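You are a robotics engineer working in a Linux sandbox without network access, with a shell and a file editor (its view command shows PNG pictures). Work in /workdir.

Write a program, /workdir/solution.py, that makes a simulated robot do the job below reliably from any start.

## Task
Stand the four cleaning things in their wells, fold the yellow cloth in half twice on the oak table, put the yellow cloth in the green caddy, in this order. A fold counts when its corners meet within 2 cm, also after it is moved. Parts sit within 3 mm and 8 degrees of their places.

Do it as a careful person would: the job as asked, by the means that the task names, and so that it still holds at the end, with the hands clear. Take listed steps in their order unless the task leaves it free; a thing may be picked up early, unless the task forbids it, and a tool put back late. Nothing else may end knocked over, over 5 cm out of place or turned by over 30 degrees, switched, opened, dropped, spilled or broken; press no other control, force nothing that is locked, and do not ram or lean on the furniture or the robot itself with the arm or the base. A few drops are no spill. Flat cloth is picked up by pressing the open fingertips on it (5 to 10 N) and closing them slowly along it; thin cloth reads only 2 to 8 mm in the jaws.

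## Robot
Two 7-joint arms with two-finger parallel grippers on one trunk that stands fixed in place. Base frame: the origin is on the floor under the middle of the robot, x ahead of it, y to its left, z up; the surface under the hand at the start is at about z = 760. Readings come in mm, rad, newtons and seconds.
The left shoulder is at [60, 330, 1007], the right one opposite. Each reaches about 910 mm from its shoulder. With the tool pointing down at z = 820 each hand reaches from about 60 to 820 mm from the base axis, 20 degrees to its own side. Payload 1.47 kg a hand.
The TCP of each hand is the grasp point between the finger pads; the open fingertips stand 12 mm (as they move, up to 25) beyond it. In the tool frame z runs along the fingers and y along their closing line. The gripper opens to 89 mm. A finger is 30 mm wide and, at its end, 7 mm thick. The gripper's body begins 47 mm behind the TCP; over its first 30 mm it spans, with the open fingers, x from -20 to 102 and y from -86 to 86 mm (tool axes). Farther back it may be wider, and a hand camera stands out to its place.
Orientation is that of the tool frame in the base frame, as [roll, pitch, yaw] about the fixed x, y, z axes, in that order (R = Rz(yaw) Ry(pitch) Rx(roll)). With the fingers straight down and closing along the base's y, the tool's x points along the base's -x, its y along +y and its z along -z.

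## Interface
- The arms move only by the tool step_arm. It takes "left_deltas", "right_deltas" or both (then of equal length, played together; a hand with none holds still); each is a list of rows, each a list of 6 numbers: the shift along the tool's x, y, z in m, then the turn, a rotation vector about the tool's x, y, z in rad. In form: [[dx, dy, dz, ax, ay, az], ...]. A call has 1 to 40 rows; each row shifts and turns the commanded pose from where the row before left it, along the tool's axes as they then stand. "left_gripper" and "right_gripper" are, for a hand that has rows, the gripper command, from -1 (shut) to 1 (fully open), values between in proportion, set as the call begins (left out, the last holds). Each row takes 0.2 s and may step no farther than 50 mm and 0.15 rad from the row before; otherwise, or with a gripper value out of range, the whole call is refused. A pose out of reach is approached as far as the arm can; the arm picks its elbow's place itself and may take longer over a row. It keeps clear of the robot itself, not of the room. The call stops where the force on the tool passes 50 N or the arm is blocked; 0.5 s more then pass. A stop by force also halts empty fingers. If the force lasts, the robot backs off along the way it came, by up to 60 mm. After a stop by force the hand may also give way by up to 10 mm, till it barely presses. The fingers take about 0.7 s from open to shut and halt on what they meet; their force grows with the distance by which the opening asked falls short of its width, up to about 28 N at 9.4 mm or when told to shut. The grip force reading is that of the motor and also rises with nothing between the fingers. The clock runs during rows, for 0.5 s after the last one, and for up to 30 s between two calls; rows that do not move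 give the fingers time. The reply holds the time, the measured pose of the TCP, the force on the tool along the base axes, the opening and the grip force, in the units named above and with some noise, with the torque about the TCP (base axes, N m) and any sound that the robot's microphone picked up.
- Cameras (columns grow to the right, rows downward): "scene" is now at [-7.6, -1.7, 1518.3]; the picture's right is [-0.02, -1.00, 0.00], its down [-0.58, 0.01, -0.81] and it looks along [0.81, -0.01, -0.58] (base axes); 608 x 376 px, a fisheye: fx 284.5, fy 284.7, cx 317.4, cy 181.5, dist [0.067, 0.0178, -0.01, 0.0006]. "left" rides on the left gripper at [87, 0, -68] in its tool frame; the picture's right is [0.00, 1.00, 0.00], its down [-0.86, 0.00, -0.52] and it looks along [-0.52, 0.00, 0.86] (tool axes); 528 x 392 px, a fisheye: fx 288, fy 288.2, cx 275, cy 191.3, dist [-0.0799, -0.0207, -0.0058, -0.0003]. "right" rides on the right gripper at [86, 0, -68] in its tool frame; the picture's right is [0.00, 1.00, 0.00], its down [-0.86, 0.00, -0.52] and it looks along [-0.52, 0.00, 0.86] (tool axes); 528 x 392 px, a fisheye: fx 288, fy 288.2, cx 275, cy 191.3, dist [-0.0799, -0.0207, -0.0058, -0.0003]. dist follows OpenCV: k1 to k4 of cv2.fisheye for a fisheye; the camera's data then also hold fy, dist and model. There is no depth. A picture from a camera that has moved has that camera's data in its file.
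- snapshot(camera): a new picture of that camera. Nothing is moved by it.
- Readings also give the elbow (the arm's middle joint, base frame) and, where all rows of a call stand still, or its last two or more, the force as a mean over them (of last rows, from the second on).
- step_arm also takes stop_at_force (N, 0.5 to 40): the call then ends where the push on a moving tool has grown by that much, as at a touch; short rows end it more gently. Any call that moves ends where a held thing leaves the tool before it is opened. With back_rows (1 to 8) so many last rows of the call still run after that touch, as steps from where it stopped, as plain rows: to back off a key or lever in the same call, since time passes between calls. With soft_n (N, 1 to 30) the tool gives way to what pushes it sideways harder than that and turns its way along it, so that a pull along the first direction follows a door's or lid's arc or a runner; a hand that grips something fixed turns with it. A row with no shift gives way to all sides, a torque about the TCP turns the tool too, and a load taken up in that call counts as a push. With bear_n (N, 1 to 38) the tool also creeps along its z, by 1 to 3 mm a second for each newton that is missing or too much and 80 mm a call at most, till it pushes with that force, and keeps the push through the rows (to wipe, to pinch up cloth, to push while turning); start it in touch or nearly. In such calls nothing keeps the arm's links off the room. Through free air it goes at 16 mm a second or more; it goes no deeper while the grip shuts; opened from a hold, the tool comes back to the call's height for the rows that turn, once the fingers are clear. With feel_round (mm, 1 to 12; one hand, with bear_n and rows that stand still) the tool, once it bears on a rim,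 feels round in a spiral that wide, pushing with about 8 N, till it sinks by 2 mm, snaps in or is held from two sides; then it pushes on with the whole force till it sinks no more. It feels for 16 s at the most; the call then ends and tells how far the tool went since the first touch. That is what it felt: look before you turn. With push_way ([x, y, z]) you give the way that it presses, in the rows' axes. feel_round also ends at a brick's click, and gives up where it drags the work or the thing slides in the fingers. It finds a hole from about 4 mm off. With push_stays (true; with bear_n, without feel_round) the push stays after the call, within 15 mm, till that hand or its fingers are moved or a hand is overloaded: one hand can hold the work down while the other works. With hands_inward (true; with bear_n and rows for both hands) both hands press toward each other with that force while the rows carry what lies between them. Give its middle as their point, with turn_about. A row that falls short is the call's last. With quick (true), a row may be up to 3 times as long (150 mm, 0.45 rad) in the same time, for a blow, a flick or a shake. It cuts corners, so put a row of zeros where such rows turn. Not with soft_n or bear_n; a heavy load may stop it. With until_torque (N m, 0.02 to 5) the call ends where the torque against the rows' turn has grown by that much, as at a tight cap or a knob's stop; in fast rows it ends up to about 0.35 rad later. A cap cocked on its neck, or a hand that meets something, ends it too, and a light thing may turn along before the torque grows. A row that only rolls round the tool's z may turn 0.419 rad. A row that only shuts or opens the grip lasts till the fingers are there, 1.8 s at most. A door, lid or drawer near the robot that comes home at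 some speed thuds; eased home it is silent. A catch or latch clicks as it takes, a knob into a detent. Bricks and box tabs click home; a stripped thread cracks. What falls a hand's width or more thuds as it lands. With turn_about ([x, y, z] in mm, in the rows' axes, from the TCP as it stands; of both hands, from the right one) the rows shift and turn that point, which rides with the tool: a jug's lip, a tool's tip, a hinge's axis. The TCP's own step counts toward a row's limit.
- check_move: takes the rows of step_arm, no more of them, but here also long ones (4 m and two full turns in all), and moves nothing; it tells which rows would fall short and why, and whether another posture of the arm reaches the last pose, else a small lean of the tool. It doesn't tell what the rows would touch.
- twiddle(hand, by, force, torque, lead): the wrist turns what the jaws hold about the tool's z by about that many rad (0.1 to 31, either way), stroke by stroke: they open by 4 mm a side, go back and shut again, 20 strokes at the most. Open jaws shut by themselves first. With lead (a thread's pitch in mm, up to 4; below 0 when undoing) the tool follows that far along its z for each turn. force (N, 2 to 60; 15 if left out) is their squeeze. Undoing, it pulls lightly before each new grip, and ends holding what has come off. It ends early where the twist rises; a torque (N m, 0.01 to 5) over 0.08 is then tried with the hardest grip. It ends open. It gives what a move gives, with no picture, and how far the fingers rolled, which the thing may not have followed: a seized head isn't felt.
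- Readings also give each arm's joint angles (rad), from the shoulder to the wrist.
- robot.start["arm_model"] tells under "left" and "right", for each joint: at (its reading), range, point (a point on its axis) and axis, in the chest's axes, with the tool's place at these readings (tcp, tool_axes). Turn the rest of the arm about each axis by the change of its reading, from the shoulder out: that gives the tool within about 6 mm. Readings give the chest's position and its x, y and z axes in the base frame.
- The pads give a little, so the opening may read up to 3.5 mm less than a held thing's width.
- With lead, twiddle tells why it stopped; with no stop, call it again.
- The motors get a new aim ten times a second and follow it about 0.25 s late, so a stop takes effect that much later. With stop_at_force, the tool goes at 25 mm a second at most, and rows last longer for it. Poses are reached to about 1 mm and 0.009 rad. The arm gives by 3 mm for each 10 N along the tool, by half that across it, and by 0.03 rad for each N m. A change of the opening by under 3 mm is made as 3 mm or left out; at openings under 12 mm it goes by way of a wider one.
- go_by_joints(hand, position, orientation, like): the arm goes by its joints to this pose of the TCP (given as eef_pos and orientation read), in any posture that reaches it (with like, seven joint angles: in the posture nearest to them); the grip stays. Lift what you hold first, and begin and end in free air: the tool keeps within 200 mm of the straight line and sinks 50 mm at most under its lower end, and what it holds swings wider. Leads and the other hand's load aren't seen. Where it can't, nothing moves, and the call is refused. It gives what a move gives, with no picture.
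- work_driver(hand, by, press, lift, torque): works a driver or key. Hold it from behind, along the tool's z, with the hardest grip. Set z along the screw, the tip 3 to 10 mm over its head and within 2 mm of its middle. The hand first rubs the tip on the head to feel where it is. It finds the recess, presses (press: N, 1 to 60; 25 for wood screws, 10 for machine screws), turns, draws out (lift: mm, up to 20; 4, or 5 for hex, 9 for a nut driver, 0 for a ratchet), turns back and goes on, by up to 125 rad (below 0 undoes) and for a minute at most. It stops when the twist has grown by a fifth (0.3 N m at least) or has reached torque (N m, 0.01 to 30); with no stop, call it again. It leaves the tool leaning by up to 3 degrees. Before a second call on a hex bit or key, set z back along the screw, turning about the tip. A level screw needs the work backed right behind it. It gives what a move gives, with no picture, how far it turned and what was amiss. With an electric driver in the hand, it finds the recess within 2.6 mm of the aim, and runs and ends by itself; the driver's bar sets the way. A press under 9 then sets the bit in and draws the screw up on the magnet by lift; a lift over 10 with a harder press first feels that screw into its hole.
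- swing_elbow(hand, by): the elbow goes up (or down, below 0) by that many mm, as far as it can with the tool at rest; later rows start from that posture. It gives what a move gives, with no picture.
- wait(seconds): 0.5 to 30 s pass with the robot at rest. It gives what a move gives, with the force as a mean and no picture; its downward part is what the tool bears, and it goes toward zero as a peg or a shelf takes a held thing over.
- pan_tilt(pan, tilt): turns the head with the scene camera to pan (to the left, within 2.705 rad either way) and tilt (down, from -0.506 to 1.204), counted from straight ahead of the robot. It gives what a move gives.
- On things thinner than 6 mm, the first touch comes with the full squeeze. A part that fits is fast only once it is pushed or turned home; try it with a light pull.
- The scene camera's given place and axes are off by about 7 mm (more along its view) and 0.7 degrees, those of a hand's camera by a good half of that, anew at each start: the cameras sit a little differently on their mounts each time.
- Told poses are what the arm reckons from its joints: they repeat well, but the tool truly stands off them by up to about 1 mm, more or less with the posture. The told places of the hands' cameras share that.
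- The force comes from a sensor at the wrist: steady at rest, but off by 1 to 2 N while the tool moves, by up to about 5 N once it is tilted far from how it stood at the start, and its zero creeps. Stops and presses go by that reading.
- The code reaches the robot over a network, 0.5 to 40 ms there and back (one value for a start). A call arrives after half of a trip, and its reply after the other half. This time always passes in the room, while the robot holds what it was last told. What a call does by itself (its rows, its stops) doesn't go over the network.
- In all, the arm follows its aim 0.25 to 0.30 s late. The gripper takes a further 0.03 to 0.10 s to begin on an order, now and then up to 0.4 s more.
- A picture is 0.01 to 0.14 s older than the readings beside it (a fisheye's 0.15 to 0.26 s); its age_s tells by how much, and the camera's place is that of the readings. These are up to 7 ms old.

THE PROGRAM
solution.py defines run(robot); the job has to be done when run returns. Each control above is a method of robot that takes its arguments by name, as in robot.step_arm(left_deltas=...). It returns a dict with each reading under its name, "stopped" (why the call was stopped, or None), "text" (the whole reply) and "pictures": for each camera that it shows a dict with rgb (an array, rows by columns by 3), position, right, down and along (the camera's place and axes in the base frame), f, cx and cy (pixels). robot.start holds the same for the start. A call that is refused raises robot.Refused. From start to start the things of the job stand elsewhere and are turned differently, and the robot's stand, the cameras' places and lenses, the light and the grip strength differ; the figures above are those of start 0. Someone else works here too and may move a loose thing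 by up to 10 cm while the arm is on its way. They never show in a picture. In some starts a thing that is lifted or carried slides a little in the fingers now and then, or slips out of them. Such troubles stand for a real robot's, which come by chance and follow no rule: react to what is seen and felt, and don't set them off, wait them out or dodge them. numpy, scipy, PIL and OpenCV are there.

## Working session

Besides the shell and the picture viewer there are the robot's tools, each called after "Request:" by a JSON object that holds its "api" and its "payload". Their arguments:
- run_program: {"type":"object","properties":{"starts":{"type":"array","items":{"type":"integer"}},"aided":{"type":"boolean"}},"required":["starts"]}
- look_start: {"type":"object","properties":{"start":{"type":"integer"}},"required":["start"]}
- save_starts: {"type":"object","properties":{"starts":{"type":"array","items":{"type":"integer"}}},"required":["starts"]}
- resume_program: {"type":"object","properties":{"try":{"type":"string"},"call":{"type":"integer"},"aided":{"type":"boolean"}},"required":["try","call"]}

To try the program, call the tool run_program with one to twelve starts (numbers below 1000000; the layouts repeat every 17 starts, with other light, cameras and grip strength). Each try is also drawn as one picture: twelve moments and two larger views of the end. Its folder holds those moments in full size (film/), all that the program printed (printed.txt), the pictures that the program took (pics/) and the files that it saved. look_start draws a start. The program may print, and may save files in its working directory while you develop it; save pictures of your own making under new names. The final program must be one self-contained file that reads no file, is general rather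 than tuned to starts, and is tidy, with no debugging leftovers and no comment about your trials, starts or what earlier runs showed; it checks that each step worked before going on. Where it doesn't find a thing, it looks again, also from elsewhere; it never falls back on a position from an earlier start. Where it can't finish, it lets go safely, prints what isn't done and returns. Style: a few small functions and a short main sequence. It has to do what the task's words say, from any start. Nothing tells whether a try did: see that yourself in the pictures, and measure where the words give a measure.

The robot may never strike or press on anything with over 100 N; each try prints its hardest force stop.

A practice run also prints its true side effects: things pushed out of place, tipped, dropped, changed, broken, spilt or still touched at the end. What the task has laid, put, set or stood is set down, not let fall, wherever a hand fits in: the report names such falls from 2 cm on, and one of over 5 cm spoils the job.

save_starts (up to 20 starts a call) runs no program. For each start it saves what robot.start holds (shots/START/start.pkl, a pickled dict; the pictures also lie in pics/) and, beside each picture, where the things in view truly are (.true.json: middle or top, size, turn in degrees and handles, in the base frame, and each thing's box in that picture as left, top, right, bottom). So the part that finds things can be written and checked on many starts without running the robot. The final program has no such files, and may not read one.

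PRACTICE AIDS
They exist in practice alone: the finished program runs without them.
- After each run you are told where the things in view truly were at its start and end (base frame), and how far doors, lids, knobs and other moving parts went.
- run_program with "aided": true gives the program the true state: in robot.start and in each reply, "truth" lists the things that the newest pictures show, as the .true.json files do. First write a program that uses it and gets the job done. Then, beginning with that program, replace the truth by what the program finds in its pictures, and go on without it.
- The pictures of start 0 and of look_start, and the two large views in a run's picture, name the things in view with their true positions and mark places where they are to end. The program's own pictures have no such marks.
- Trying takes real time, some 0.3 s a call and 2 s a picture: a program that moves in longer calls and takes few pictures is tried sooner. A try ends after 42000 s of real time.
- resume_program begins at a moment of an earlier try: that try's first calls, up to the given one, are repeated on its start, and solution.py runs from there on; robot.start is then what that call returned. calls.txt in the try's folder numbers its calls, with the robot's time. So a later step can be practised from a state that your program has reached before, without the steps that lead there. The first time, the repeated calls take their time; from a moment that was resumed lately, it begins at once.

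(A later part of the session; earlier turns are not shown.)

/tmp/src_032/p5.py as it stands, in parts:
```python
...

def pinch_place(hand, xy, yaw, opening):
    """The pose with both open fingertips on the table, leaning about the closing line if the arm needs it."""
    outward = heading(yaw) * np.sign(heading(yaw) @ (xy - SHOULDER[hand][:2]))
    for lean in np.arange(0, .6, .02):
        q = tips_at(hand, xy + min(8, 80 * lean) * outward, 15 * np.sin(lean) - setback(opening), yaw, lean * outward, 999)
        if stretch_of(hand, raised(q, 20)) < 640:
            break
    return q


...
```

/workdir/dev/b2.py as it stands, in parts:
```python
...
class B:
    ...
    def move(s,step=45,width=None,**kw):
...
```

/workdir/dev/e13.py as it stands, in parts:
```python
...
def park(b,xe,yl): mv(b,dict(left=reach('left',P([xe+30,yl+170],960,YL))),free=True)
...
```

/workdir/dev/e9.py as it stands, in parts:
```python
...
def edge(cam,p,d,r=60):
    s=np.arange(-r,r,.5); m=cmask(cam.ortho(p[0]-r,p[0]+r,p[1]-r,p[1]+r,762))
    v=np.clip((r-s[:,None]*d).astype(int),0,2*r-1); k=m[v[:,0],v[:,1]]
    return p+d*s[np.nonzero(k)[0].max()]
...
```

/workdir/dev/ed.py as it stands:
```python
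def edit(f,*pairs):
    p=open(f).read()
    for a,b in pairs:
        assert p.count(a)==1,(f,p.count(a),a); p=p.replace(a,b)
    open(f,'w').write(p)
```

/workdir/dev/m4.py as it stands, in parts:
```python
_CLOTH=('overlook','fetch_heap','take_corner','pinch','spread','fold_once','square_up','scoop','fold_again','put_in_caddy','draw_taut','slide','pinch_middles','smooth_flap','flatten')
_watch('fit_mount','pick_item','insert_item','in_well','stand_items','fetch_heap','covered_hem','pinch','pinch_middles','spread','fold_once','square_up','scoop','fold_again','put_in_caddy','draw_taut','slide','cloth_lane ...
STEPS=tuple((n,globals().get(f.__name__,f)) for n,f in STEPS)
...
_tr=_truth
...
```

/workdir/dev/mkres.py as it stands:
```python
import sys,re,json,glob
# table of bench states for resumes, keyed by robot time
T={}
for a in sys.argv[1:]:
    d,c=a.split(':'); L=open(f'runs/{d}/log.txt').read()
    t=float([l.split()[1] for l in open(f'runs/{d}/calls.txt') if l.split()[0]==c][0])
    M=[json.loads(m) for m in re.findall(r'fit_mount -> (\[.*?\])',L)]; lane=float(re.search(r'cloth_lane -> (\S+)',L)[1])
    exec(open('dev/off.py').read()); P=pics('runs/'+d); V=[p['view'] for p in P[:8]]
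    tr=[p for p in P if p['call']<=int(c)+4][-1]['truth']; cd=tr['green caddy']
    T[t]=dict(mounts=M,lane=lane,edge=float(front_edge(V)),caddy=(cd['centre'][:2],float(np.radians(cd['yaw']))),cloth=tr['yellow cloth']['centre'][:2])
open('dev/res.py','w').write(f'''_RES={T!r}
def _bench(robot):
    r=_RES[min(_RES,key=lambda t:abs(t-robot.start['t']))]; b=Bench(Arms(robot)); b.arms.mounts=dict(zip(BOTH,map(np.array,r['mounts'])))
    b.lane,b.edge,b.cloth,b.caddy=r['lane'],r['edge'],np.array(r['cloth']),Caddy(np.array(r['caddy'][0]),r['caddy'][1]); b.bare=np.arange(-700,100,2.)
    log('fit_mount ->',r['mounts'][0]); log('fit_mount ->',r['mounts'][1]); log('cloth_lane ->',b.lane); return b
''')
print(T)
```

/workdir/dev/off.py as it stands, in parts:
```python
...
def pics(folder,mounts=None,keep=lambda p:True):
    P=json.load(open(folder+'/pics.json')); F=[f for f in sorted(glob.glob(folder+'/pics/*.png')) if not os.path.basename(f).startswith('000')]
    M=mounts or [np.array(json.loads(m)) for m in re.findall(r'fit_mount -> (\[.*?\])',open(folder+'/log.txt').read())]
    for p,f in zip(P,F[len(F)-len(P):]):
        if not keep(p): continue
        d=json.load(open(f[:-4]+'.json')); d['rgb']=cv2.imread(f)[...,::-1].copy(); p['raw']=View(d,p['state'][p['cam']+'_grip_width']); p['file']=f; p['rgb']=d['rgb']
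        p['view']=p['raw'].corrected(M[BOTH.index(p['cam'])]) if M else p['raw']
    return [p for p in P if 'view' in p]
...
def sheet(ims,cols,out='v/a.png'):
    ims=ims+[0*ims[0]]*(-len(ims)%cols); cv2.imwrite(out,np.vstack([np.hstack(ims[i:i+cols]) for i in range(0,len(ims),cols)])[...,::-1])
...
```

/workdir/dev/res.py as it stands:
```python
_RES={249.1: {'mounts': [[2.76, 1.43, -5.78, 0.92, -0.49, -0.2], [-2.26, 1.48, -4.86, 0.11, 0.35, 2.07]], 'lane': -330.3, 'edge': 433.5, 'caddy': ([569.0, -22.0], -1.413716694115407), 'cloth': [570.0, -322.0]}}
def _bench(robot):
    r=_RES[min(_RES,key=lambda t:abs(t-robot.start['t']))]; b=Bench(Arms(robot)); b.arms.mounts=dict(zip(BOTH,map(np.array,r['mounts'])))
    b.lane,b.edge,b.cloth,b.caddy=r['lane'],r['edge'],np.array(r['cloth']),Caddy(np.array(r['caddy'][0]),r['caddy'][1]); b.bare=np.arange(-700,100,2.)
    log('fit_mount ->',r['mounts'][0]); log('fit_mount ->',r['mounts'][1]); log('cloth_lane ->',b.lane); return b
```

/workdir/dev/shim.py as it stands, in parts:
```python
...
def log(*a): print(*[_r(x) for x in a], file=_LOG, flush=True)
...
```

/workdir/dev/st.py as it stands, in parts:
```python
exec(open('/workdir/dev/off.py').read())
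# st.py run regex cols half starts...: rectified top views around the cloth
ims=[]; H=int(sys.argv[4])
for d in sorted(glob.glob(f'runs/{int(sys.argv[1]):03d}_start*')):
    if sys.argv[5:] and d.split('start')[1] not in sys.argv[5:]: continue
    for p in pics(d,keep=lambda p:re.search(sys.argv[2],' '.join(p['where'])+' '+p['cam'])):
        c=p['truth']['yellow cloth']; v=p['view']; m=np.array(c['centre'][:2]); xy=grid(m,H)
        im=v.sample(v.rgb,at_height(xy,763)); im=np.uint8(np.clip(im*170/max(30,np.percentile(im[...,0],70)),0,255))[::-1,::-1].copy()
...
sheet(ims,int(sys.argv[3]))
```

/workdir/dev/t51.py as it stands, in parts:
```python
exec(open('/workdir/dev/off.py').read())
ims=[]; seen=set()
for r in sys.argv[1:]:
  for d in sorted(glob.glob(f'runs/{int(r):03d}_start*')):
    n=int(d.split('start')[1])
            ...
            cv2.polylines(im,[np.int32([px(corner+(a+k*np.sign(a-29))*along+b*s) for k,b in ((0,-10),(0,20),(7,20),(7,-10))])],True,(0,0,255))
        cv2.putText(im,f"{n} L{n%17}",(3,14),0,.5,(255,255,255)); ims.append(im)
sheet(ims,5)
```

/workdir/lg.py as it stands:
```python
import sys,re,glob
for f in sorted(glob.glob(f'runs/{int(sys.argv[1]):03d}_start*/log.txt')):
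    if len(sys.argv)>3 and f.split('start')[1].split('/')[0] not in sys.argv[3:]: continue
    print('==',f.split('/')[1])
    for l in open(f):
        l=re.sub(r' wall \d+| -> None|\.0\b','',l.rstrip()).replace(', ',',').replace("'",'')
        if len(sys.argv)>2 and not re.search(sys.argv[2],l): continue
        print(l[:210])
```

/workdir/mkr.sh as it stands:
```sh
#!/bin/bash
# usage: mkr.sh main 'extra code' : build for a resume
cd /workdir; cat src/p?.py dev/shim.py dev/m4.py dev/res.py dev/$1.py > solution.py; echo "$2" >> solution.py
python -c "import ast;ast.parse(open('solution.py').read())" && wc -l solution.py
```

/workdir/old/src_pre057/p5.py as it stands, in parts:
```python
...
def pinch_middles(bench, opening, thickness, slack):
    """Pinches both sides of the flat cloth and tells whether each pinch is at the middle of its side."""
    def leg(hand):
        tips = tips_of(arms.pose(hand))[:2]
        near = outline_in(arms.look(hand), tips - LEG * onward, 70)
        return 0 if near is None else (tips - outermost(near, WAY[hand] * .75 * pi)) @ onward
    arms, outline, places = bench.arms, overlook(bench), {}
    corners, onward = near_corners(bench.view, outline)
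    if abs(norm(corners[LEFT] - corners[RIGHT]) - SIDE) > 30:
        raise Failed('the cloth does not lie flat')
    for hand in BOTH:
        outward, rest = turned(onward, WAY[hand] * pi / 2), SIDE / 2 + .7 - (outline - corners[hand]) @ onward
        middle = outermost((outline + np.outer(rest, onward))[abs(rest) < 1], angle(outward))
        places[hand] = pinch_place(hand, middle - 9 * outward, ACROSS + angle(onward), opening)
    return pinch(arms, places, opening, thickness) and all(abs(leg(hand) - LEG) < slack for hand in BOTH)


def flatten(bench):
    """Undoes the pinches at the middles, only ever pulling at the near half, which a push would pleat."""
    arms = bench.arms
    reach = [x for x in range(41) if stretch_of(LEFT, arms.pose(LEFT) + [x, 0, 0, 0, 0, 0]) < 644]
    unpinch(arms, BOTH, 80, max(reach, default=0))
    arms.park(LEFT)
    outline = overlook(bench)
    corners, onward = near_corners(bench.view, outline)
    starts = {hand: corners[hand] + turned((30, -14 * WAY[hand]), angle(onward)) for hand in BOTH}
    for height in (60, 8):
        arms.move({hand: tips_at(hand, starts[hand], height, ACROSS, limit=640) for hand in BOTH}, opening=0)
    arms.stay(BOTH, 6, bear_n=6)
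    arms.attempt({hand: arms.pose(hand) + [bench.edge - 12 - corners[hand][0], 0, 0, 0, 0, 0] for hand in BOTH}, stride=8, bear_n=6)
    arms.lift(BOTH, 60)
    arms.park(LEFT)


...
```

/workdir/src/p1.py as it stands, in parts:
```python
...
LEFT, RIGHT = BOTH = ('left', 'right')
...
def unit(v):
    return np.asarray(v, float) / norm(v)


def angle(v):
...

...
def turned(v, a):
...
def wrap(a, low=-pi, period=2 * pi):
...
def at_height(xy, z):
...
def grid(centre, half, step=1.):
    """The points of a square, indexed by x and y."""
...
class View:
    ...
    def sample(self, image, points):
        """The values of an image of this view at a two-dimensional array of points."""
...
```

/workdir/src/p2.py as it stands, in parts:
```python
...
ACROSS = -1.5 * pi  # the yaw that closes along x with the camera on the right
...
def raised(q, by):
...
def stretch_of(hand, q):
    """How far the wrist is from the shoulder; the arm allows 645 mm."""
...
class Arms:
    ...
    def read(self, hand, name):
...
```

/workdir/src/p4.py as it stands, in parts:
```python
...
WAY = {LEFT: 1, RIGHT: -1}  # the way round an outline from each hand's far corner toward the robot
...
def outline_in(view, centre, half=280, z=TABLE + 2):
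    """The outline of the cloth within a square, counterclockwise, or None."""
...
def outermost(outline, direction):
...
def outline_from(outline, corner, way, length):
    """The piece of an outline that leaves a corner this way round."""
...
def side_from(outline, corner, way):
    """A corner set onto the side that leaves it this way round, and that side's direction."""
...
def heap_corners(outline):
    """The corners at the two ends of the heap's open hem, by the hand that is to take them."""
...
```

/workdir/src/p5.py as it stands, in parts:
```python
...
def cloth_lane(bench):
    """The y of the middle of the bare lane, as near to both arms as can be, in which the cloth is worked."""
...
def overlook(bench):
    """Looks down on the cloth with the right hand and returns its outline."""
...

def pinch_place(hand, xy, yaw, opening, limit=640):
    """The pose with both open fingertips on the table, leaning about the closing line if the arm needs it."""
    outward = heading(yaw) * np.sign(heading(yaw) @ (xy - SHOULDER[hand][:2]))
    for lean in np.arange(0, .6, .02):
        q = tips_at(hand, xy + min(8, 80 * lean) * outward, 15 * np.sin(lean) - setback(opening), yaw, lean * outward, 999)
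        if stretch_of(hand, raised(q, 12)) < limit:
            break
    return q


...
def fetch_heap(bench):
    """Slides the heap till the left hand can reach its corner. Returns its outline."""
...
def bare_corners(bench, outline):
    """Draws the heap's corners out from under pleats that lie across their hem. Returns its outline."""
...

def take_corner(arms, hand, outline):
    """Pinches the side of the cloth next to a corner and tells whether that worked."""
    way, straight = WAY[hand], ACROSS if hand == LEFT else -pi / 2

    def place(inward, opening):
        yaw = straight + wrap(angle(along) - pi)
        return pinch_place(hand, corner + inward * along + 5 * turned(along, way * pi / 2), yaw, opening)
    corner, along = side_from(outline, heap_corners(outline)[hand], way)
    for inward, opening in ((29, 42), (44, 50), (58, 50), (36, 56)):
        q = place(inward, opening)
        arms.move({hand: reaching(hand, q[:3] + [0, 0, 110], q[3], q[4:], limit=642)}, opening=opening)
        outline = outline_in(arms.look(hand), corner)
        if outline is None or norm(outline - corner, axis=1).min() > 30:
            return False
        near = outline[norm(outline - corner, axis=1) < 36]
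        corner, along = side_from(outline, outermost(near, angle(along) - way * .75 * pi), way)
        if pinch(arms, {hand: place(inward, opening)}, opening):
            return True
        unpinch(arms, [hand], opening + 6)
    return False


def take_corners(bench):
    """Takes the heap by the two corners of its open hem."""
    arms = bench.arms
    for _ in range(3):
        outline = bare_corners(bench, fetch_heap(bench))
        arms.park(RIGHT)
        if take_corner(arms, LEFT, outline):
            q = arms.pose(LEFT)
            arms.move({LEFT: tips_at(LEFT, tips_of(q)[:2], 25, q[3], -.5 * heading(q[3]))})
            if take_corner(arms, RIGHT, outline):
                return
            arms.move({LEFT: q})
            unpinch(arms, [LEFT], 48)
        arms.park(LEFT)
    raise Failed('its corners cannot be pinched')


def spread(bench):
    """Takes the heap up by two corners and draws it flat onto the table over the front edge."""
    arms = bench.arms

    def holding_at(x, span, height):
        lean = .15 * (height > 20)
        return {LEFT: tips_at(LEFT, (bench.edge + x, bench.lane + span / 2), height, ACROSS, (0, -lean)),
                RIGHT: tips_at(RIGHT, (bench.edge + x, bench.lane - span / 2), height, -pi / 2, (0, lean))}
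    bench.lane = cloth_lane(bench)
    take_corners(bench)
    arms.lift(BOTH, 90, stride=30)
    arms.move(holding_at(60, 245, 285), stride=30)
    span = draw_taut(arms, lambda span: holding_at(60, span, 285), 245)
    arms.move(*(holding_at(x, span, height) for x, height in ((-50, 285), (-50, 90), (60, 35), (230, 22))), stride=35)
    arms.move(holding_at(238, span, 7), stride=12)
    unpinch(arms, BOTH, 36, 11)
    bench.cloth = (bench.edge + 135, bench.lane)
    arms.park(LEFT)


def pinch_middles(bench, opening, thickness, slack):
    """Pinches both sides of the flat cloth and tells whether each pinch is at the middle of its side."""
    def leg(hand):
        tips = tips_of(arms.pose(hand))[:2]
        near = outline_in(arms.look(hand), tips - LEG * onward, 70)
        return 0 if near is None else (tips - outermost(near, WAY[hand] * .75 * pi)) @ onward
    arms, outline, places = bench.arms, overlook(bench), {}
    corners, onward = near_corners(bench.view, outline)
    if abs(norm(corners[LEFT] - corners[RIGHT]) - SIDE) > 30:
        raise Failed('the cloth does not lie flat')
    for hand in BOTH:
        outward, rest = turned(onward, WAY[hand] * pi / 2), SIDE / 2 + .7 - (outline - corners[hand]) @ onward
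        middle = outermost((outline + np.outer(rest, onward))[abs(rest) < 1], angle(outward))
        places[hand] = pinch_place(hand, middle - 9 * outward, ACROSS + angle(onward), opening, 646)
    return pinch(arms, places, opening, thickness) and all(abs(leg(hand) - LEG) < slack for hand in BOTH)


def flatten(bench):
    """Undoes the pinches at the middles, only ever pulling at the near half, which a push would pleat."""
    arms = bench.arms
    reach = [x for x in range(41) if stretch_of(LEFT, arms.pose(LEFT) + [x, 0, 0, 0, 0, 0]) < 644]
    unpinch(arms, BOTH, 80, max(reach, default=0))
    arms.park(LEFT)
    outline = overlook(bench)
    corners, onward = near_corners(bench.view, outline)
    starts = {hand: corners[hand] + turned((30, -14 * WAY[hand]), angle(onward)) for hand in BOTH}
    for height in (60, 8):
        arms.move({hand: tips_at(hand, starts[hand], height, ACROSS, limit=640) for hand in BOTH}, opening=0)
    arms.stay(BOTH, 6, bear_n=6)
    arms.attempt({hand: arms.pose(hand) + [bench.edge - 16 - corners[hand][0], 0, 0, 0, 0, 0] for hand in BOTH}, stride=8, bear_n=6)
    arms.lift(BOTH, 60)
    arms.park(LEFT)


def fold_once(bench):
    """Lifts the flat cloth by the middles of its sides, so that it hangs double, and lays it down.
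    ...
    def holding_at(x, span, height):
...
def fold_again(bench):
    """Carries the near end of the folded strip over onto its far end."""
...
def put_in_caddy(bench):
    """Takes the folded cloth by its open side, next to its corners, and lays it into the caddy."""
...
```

View /workdir/v/a.png

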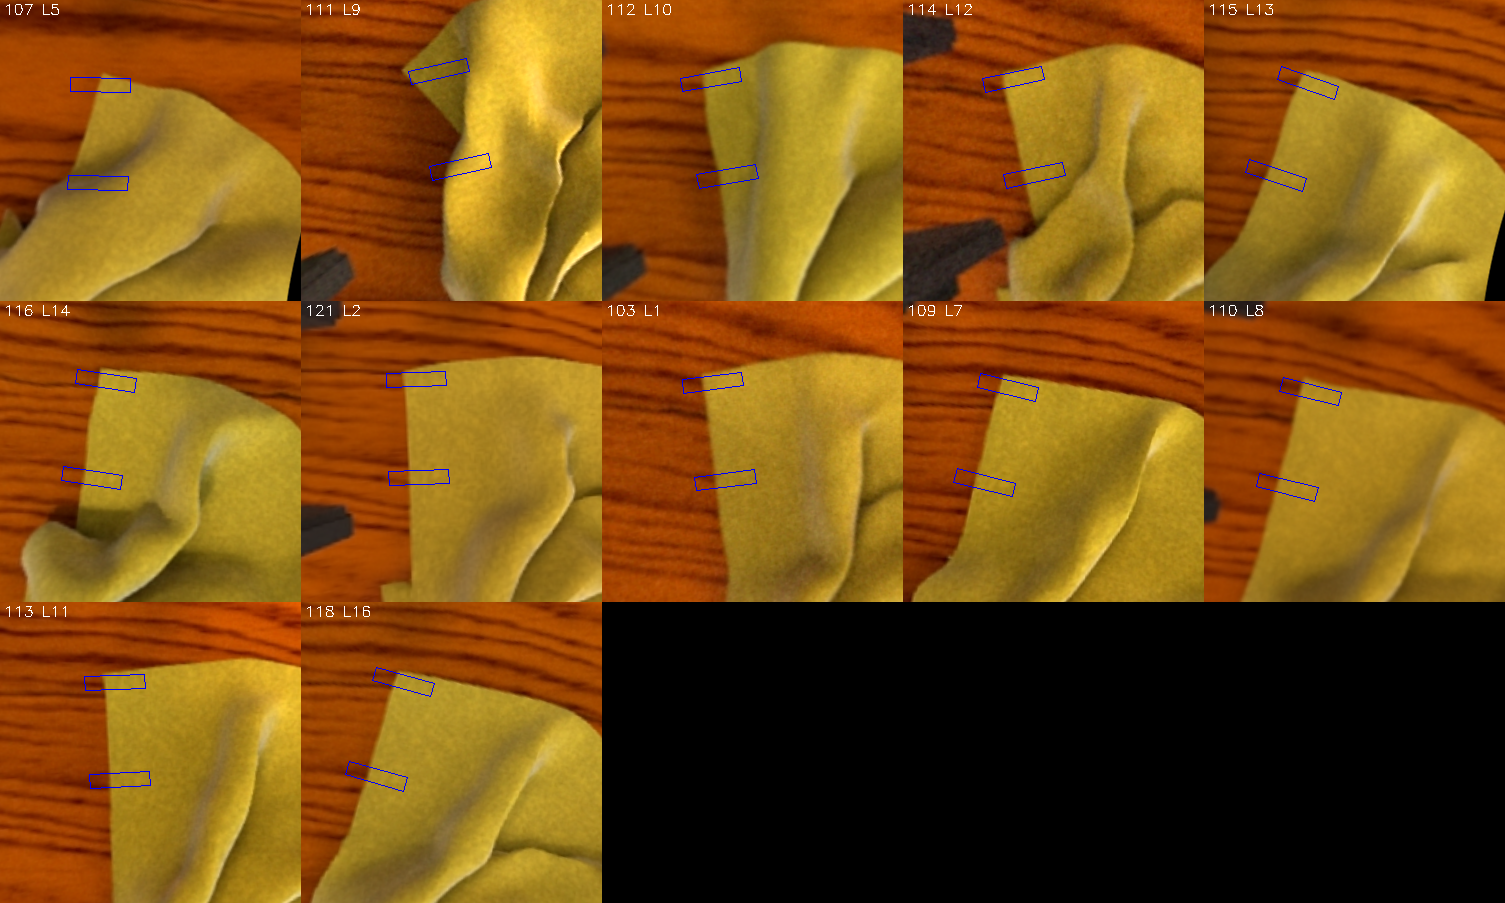

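```bash
cd /workdir; python - <<'E'
exec(open('dev/ed.py').read())
edit('src/p5.py',
 ('''def take_corner(arms, hand, outline):
    """Pinches the side of the cloth next to a corner and tells whether that worked."""
    way, straight = WAY[hand], ACROSS if hand == LEFT else -pi / 2

    def place(inward, opening):
        yaw = straight + wrap(angle(along) - pi)
''','''def take_corner(arms, hand, outline, heaped):
    """Pinches the side of the cloth next to a corner and tells whether that worked."""
    way, straight = WAY[hand] * (1 if heaped else -1), ACROSS if hand == LEFT else -pi / 2

    def place(inward, opening):
        yaw = straight + wrap(angle(along) - pi * heaped)
'''),
 ('''    corner, along = side_from(outline, heap_corners(outline)[hand], way)
    for inward, opening in ((29, 42), (44, 50), (58, 50), (36, 56)):
''','''    corner, along = side_from(outline, heap_corners(outline)[hand] if heaped else outermost(outline, -way * .75 * pi), way)
    for inward, opening in ((29, 42) if heaped else (44, 52), (44, 50), (58, 50), (36, 56)):
'''),
 ('''def take_corners(bench):
    """Takes the heap by the two corners of its open hem."""
    arms = bench.arms
    for _ in range(3):
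        outline = bare_corners(bench, fetch_heap(bench))
        arms.park(RIGHT)
        if take_corner(arms, LEFT, outline):
''','''def take_corners(bench, heaped):
    """Takes the heap by the two corners of its open hem, or the flat cloth by its near corners."""
    arms = bench.arms
    for _ in range(3):
        outline = bare_corners(bench, fetch_heap(bench)) if heaped else overlook(bench)
        arms.park(RIGHT)
        if take_corner(arms, LEFT, outline, heaped):
'''),
 ("if take_corner(arms, RIGHT, outline):","if take_corner(arms, RIGHT, outline, heaped):"),
 ('''def spread(bench):
    """Takes the heap up by two corners and draws it flat onto the table over the front edge."""
''','''def draw_out(bench, heaped):
    """Takes the cloth up by two corners and draws it flat onto the table over the front edge."""
'''),
 ('''    bench.lane = cloth_lane(bench)
    take_corners(bench)
''','''    end = 238 if heaped else 220
    take_corners(bench, heaped)
'''),
 ("(60, 35), (230, 22))), stride=35)\n    arms.move(holding_at(238, span, 7)","(60, 35), (end - 8, 22))), stride=35)\n    arms.move(holding_at(end, span, 7)"),
 ('''def pinch_middles(''','''def spread(bench):
    bench.lane = cloth_lane(bench)
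    draw_out(bench, True)


def pinch_middles('''))
E
sed -i "s/'pinch_middles','smooth_flap','flatten')/'pinch_middles','smooth_flap','flatten','draw_out')/; s/'has_flap','smooth_flap','flatten')/'has_flap','smooth_flap','flatten','draw_out')/" dev/m4.py
cat > dev/r6.py <<'E'
def _body(robot):
    bench=_bench(robot)
    draw_out(bench,False); fold_once(bench); fold_again(bench); put_in_caddy(bench); log('FINAL',*_tr('overlook',[]),_tr('caddy',[]))
E
for s in 107 111 94; do grep -E "^spread" runs/057_start$s/log.txt | grep -o "c [0-9]* t.*"; done; sed -n '148,156p' runs/057_start107/calls.txt | cut -c1-100
```

```text
c 152 t 238.6
c 181 t 277.6
c 170 t 257.6
148 233.6 s step_arm
149 234.7 s step_arm
150 235.7 s step_arm
151 237.7 s step_arm
152 238.6 s go_by_joints
153 241.7 s step_arm
154 242.7 s wait
155 242.8 s snapshot
156 246.1 s step_arm
```

```bash
cd /workdir; python dev/mkres.py 057_start107:152 057_start111:181 057_start94:170 | cut -c1-600; ./mkr.sh r6 ''
```

```text
{238.6: {'mounts': [[1.26, 1.08, 6.44, -2.06, 1.28, 1.01], [-0.11, 3.63, -3.21, 2.92, -0.71, 0.17]], 'lane': -206.0, 'edge': 384.5, 'caddy': ([532.0, 247.0], -3.001966313430247), 'cloth': [524.0, -188.0]}, 277.6: {'mounts': [[-0.85, 1.02, 5.57, -0.39, -1.48, 1.77], [5.42, 2.52, -5.69, -0.66, 0.95, -0.2]], 'lane': -227.1, 'edge': 432.5, 'caddy': ([590.0, 87.0], -1.8151424220741028), 'cloth': [578.0, -204.0]}, 257.6: {'mounts': [[1.31, 2.86, -1.39, 1.64, -0.62, -1.01], [-1.31, 1.24, 1.24, -1.84, -0.48, -2.02]], 'lane': -225.9, 'edge': 433.5, 'caddy': ([590.0, 88.0], -1.8151424220741028), 'cloth'
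1409 solution.py
```

Request:
{"api": "resume_program", "payload": {"try": "057_start107", "call": 152, "aided": true}}

```text
start 107: the program ran to its end; ended at 557 s after 217 calls; force stops 0; side effects: none; picture: runs/058_start107/film.png
truly, at the start (base frame, mm): green caddy middle [532.0, 247.0, 773.0], turned -172.0 degrees; screen spray middle [577.0, 442.0, 818.0], turned 170.0 degrees; alcohol bottle middle [724.0, 472.0, 805.0], turned -3.0 degrees; swab tube middle [482.0, 467.0, 804.0], turned 84.0 degrees; lens brush middle [716.0, 394.0, 805.0], turned -84.0 degrees; yellow cloth middle [547.0, -99.0, 777.0], its own corners [[581.0, -36.0, 768.0], [516.0, -81.0, 761.0], [515.0, -222.0, 761.0], [649.0, -79.0, 762.0]], 25% lying open; green caddy top [503.0, 243.0, 764.0], turned -172.0 degrees; fan tester switch middle [705.0, 58.0, 788.0], turned to -9.0 degrees (shut -9.0, open 9.0); fan tester middle [741.0, 50.0, 776.0], turned -90.0 degrees; fan tester battery middle [782.0, 50.0, 771.0], turned -90.0 degrees; mains connector middle [715.0, 173.0, 767.0], turned 0.0 degrees
truly, at the end (base frame, mm): green caddy middle [532.0, 247.0, 773.0], turned -172.0 degrees; screen spray middle [635.0, 193.0, 822.0], turned 76.0 degrees; alcohol bottle middle [628.0, 248.0, 809.0], turned -92.0 degrees; swab tube middle [620.0, 297.0, 808.0], turned -118.0 degrees; lens brush middle [615.0, 337.0, 809.0], turned -36.0 degrees; yellow cloth middle [508.0, -214.0, 761.0], its own corners [[573.0, -64.0, 766.0], [579.0, -357.0, 763.0], [373.0, -363.0, 766.0], [380.0, -84.0, 782.0]], 86% lying open; green caddy top [503.0, 243.0, 764.0], turned -172.0 degrees; fan tester switch middle [705.0, 58.0, 788.0], turned to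 -9.0 degrees (shut -9.0, open 9.0); mains connector middle [715.0, 173.0, 767.0], turned 0.0 degrees; fan tester middle [741.0, 50.0, 776.0], turned -90.0 degrees; parts dish middle [715.0, -490.0, 770.0], turned -90.0 degrees; fan tester battery middle [782.0, 50.0, 771.0], turned -90.0 degrees; current dial middle [827.0, 123.0, 825.0], turned to -0.0 degrees (shut 0.0, open 240.0); load switch middle [829.0, 181.0, 818.0], turned to -9.0 degrees (shut -9.0, open 9.0); load tester middle [864.0, 150.0, 789.0], turned -90.0 degrees
truly, parts that move: fan tester switch turns from -9 (shut) to 9 (open) degrees: -9 at the start, -9 to -9 on the way, -9 at the end; current dial turns from 0 (shut) to 240 (open) degrees: -0 at the start, -0 to -0 on the way, -0 at the end; blower rotor turns from 0 (shut) to 360 (open) degrees: 0 at the start, 0 to 0 on the way, 0 at the end; load switch turns from -9 (shut) to 9 (open) degrees: -9 at the start, -9 to -9 on the way, -9 at the end
```

```bash
cd /workdir; python lg.py 058 . | cut -c1-200 | head -50; python dev/st.py 58 'overlook' 4 190
```

```text
== 058_start107
fit_mount -> [1.26,1.08,6.44,-2.06,1.28,1.01]
fit_mount -> [-0.11,3.63,-3.21,2.92,-0.71,0.17]
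cloth_lane -> -206
pinch -> True T [[413,-29,761],[372,-316,762],[649,-334,761],[611,-84,761]] gaps [205,278,290,253] max 386 0.9 w 2.4 0 c 14 t 259.1
pinch -> True T [[429,-44,761],[389,-310,761],[634,-344,761],[612,-85,761]] gaps [188,247,269,260] max 363 0.85 w 2.4 2.4 c 24 t 276.6
draw_taut -> 302.5 T [[445,-58,1016],[441,-353,1016],[441,-354,815],[424,-87,828]] gaps [191,201,295,268] max 358 0.06 w 2.4 2.4 c 35 t 286.5
draw_out T [[571,-61,765],[577,-353,763],[380,-361,767],[391,-81,782]] gaps [182,197,292,281] max 356 0.83 c 43 t 301.7
pinch -> False T [[539,-60,765],[549,-351,763],[409,-358,768],[425,-78,782]] gaps [117,140,291,281] max 325 0.63 w 2.7 2.7 c 53 t 321.3
   legs [-12.1,-26.4] aim [-43.6,-54.4] act [-44.1,-54.4]
pinch_middles -> False T [[539,-60,765],[549,-351,763],[409,-358,768],[425,-78,782]] gaps [117,140,291,281] max 325 0.63 c 53 t 321.3
flatten T [[571,-62,765],[578,-354,763],[374,-363,766],[379,-85,782]] gaps [194,204,292,279] max 360 0.85 c 75 t 352.2
pinch -> False T [[539,-63,765],[545,-355,763],[404,-364,767],[410,-84,782]] gaps [132,141,292,280] max 330 0.65 w 9.9 2.7 c 88 t 373.2
   legs [-20.1,-28.2] aim [-51.2,-61] act [-52.2,-61.2]
pinch_middles -> False T [[539,-63,765],[545,-355,763],[404,-364,767],[410,-84,782]] gaps [132,141,292,280] max 330 0.65 c 88 t 373.2
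flatten T [[571,-66,765],[577,-357,763],[373,-366,765],[380,-87,782]] gaps [193,204,291,280] max 359 0.85 c 110 t 405.3
pinch -> False T [[546,-67,765],[544,-359,763],[404,-368,767],[406,-88,782]] gaps [143,140,292,280] max 333 0.67 w 10.9 2.4 c 123 t 424.6
   legs [-25.6,-27.2] aim [-50.9,-59.7] act [-50.6,-60.1]
pinch_middles -> False T [[546,-67,765],[544,-359,763],[404,-368,767],[406,-88,782]] gaps [143,140,292,280] max 333 0.67 c 123 t 424.6
flatten T [[570,-68,766],[579,-361,763],[374,-370,766],[378,-92,782]] gaps [194,205,293,278] max 360 0.86 c 145 t 454
pinch -> False T [[547,-70,765],[546,-362,763],[404,-368,767],[415,-87,782]] gaps [134,142,292,282] max 331 0.66 w 2.7 2.7 c 157 t 473.5
   legs [-27.5,-28.4] aim [-49,-60.7] act [-50.5,-61.4]
pinch_middles -> False T [[547,-70,765],[546,-362,763],[404,-368,767],[415,-87,782]] gaps [134,142,292,282] max 331 0.66 c 157 t 473.5
flatten T [[569,-61,766],[580,-354,763],[375,-364,767],[376,-85,782]] gaps [195,205,293,279] max 360 0.86 c 179 t 504.2
pinch -> True T [[539,-63,766],[547,-356,763],[405,-364,767],[409,-82,782]] gaps [132,142,293,282] max 329 0.66 w 2.7 2.7 c 193 t 526.9
   legs [-28.7,-28.1] aim [-58.1,-60.6] act [-58.7,-61.1]
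pinch_middles -> False T [[539,-63,766],[547,-356,763],[405,-364,767],[409,-82,782]] gaps [132,142,293,282] max 329 0.66 c 195 t 527.9
flatten T [[573,-64,766],[579,-357,763],[373,-363,766],[380,-84,782]] gaps [195,206,293,280] max 360 0.86 c 217 t 556.9
XX fold_once Failed(its middle cannot be pinched) line [1108] l[469.9,129.7,999.4] F[0.5,-0.1,-0.6] w0 r[398.8,-349.4,843.1] F[0.2,0.7,0.4] w0 T [[573,-64,766],[579,-357,763],[373,-363,766],[380,-84,7
EXC [File "solution.py",line 1408,in _body,File "solution.py",line 1342,in g,File "solution.py",line 1108,in fold_once,<run_path>.Failed: its middle cannot be pinched]
END t 556.9
```

View /workdir/v/a.png

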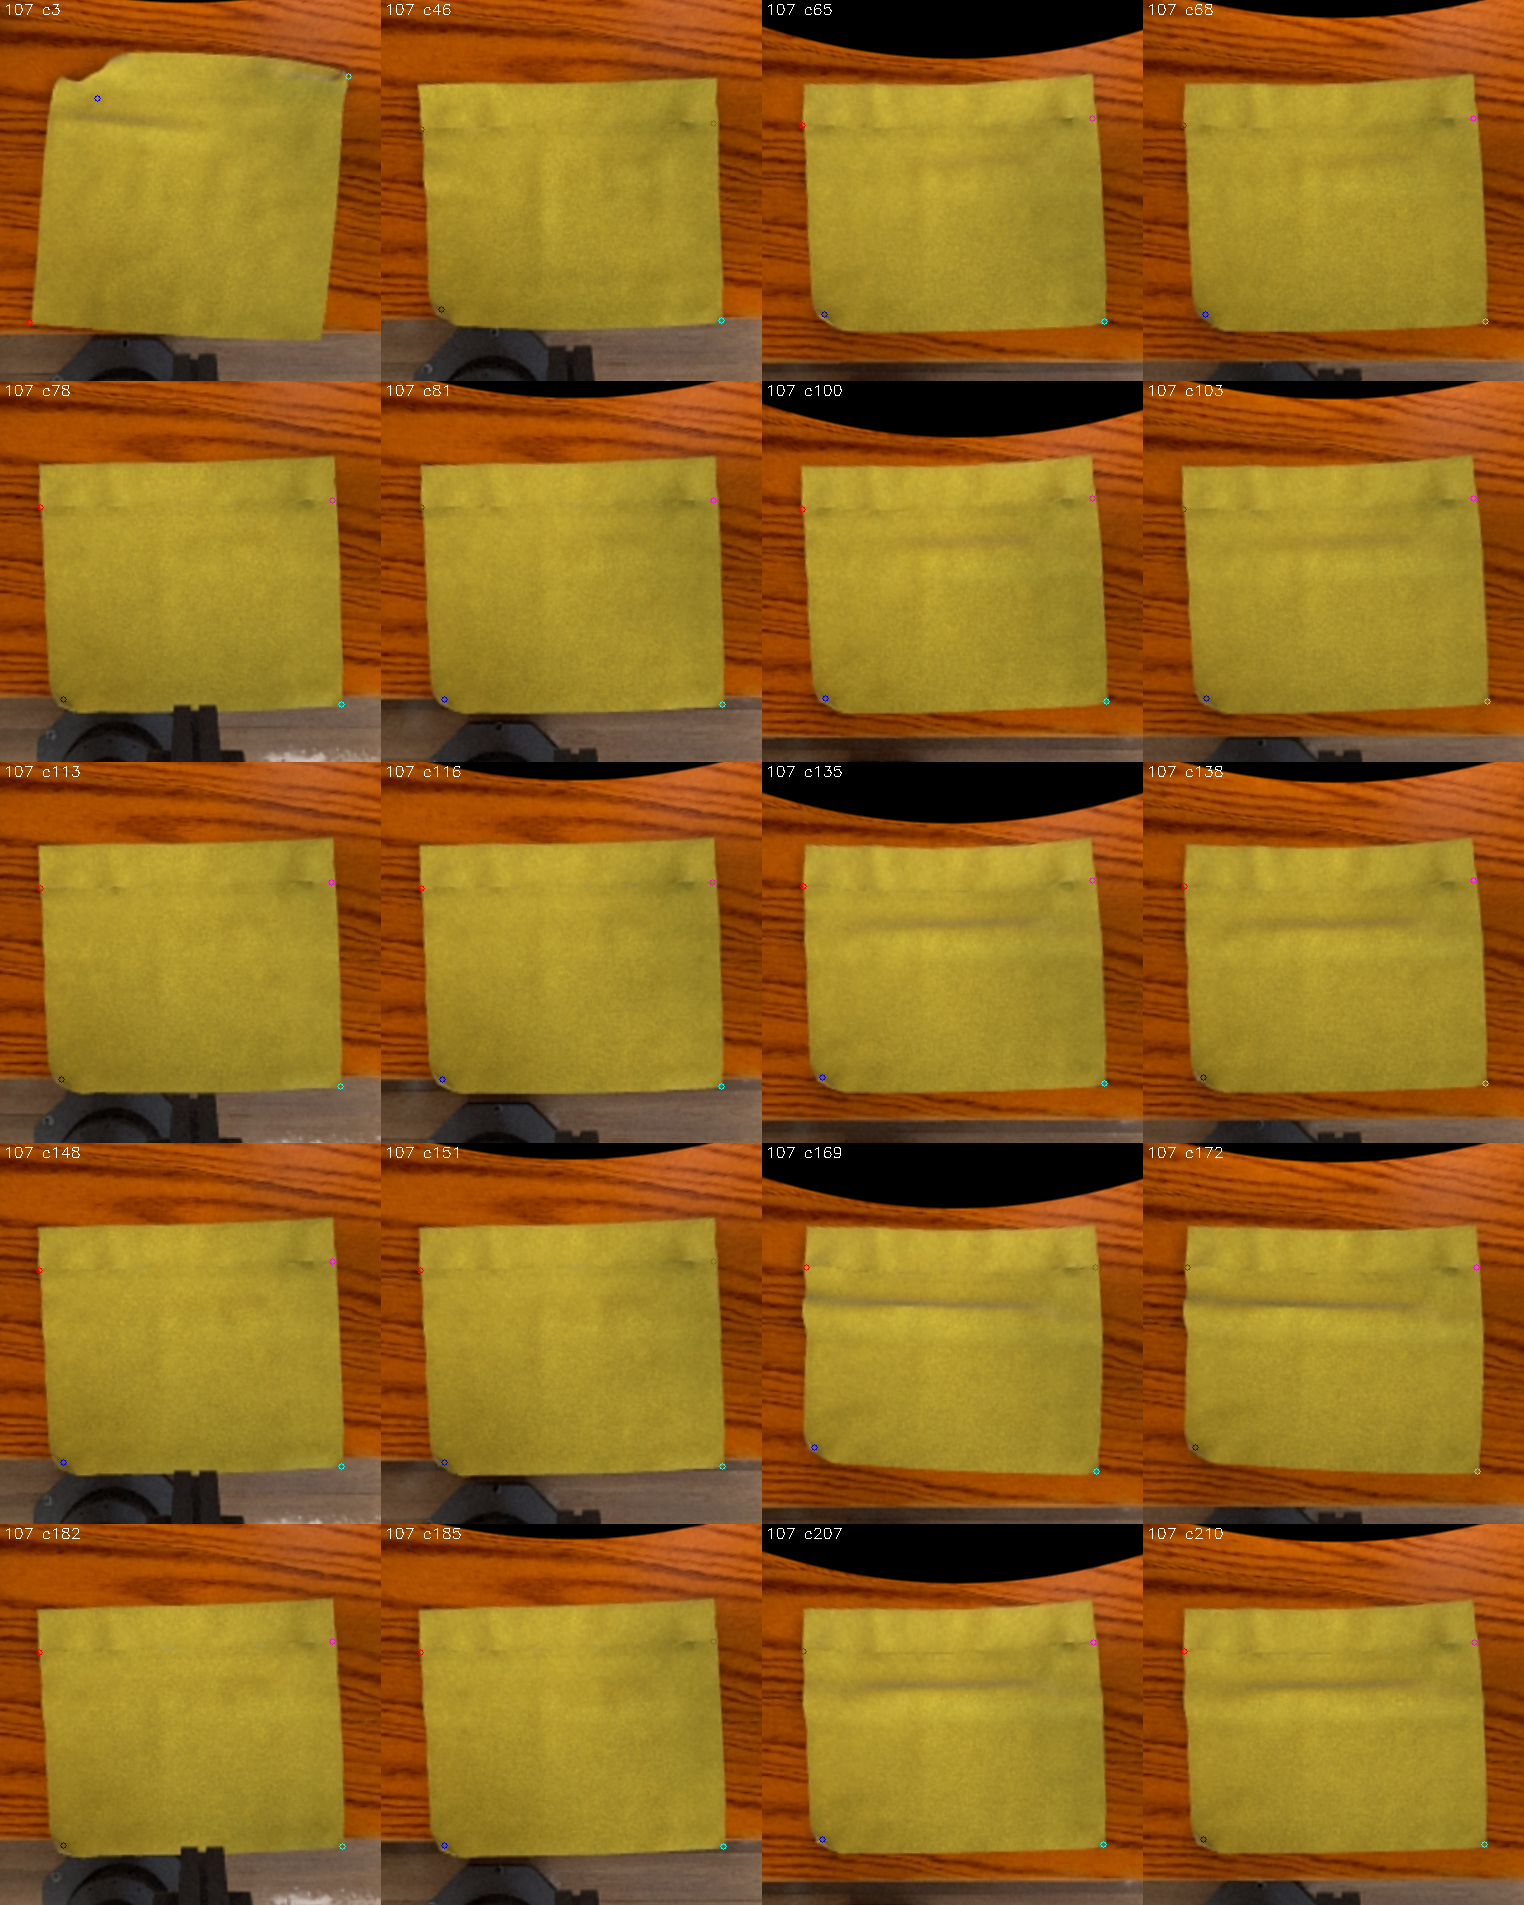

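```bash
cd /workdir; cp old/src_pre057/p5.py src/p5.py; python - <<'E'
exec(open('dev/ed.py').read())
edit('src/p5.py',
 ("def pinch_place(hand, xy, yaw, opening):","def pinch_place(hand, xy, yaw, opening, limit=640):"),
 ("if stretch_of(hand, raised(q, 20)) < 640:","if stretch_of(hand, raised(q, 12)) < limit:"),
 ("ACROSS + angle(onward), opening)","ACROSS + angle(onward), opening, 646)"),
 ("bench.edge - 12 - corners[hand][0]","bench.edge - 16 - corners[hand][0]"))
E
cat > dev/t52.py <<'E'
exec(open('/workdir/dev/off.py').read())
def bend(o,c,way,l):
    run=outline_from(o,c,way,l)-c; a=run@turned(unit(run[-1]),way*pi/2); return a[abs(a).argmax()]
ims={}
for r in (57,55,54,53,52):
  for d in sorted(glob.glob(f'runs/{int(r):03d}_start*')):
    n=int(d.split('start')[1])
    P=pics(d,keep=lambda p:'fetch_heap' in p['where'])[-1:]
    if not P and n%17 not in ims: P=pics(d,keep=lambda p:p['where'][-1]=='survey' and p['cam']=='right')[2:3]
    for p in P:
        c=p['truth']['yellow cloth']; v=p['view']; m=np.array(c['centre'][:2]); o=outline_in(v,m); C=heap_corners(o)
        print(r,n,'L%d'%(n%17),p['where'][-1],*[f"| {h} hem %4.1f side"%bend(o,C[h],-WAY[h],44)+''.join(' %4.1f'%bend(o,C[h],WAY[h],l) for l in (58,66,74)) for h in BOTH])
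        im=v.sample(v.rgb,at_height(grid(m,140),763)); im=np.uint8(np.clip(im*170/max(30,np.percentile(im[...,0],70)),0,255))[::-1,::-1].copy()
        for h in BOTH: cv2.circle(im,tuple((140-(C[h]-m))[::-1].astype(int)),3,(0,0,255),1)
        cv2.putText(im,f"{n} L{n%17}",(3,14),0,.5,(255,255,255)); ims.setdefault(n%17,im)
sheet([ims[k] for k in sorted(ims)],6)
E
python dev/t52.py | sort -t L -k2 -n
```

```text
53 0 L0 survey | left hem -2.3 side -1.3  2.6  3.1 | right hem -10.4 side  1.5 -1.5 -1.8
55 103 L1 overlook | left hem -1.3 side -1.6 -1.3 -1.3 | right hem -2.2 side -1.6 -1.7 -1.6
55 104 L2 overlook | left hem -2.0 side  1.6  1.3  1.5 | right hem  3.0 side -2.5 -2.5 -4.0
57 121 L2 overlook | left hem -1.8 side  0.7 -0.8 -0.7 | right hem -2.9 side -2.1 -2.2 -4.3
54 4 L4 survey | left hem -1.7 side -18.1 -18.6 -18.6 | right hem  1.4 side -10.9 -11.3 -11.4
57 107 L5 overlook | left hem  2.4 side -1.3  1.9  3.1 | right hem -1.8 side -2.9 -2.9 -2.9
54 6 L6 survey | left hem  1.6 side  2.7  3.9  5.7 | right hem -2.3 side -2.5 -11.9 -22.6
55 109 L7 overlook | left hem -3.0 side -1.2 -1.1 -1.1 | right hem -15.2 side -2.6 -3.1 -3.0
55 110 L8 overlook | left hem  0.9 side -1.6  1.4  2.1 | right hem -11.5 side -2.6 -2.6 -2.2
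57 111 L9 overlook | left hem -1.8 side 11.9 14.1 15.6 | right hem -2.6 side -1.2 -1.6  1.6
57 94 L9 overlook | left hem -2.0 side 12.3 14.4 15.9 | right hem -4.0 side -1.7 -1.8 -1.7
57 112 L10 overlook | left hem  1.9 side -2.6 -2.2 -2.5 | right hem -2.4 side -2.2 -3.3 11.3
55 113 L11 overlook | left hem -1.9 side -1.2 -1.5 -1.2 | right hem -3.5 side -1.8 -2.2  4.7
55 114 L12 overlook | left hem -1.9 side -2.0 -1.9 -2.0 | right hem -1.6 side -2.4 -2.1 -2.4
57 114 L12 overlook | left hem -1.3 side -1.5 -1.5 -1.5 | right hem -2.3 side -1.4 -1.9 -1.6
57 115 L13 overlook | left hem -3.2 side -1.6 -1.7  1.6 | right hem  1.6 side -2.8 -2.6 -2.8
57 132 L13 overlook | left hem -1.7 side -2.2 -2.2 -2.2 | right hem -2.1 side -2.0 -2.2 -2.6
55 116 L14 overlook | left hem -2.4 side -2.3 -2.3 -2.6 | right hem -0.8 side -2.4 -2.3 -2.6
57 116 L14 overlook | left hem -1.2 side -2.7 -2.9 -3.0 | right hem  1.2 side -2.6 -2.3 -2.7
57 133 L14 overlook | left hem -2.0 side -2.5 -2.5 -2.7 | right hem -1.4 side -2.0 -2.2 -2.2
54 15 L15 survey | left hem -1.1 side -3.2 -3.4 -3.7 | right hem -2.8 side -1.8 -2.0 -2.1
55 118 L16 overlook | left hem -2.4 side -2.0 -2.2 -2.0 | right hem  3.2 side -1.8 -2.0 -1.8
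```

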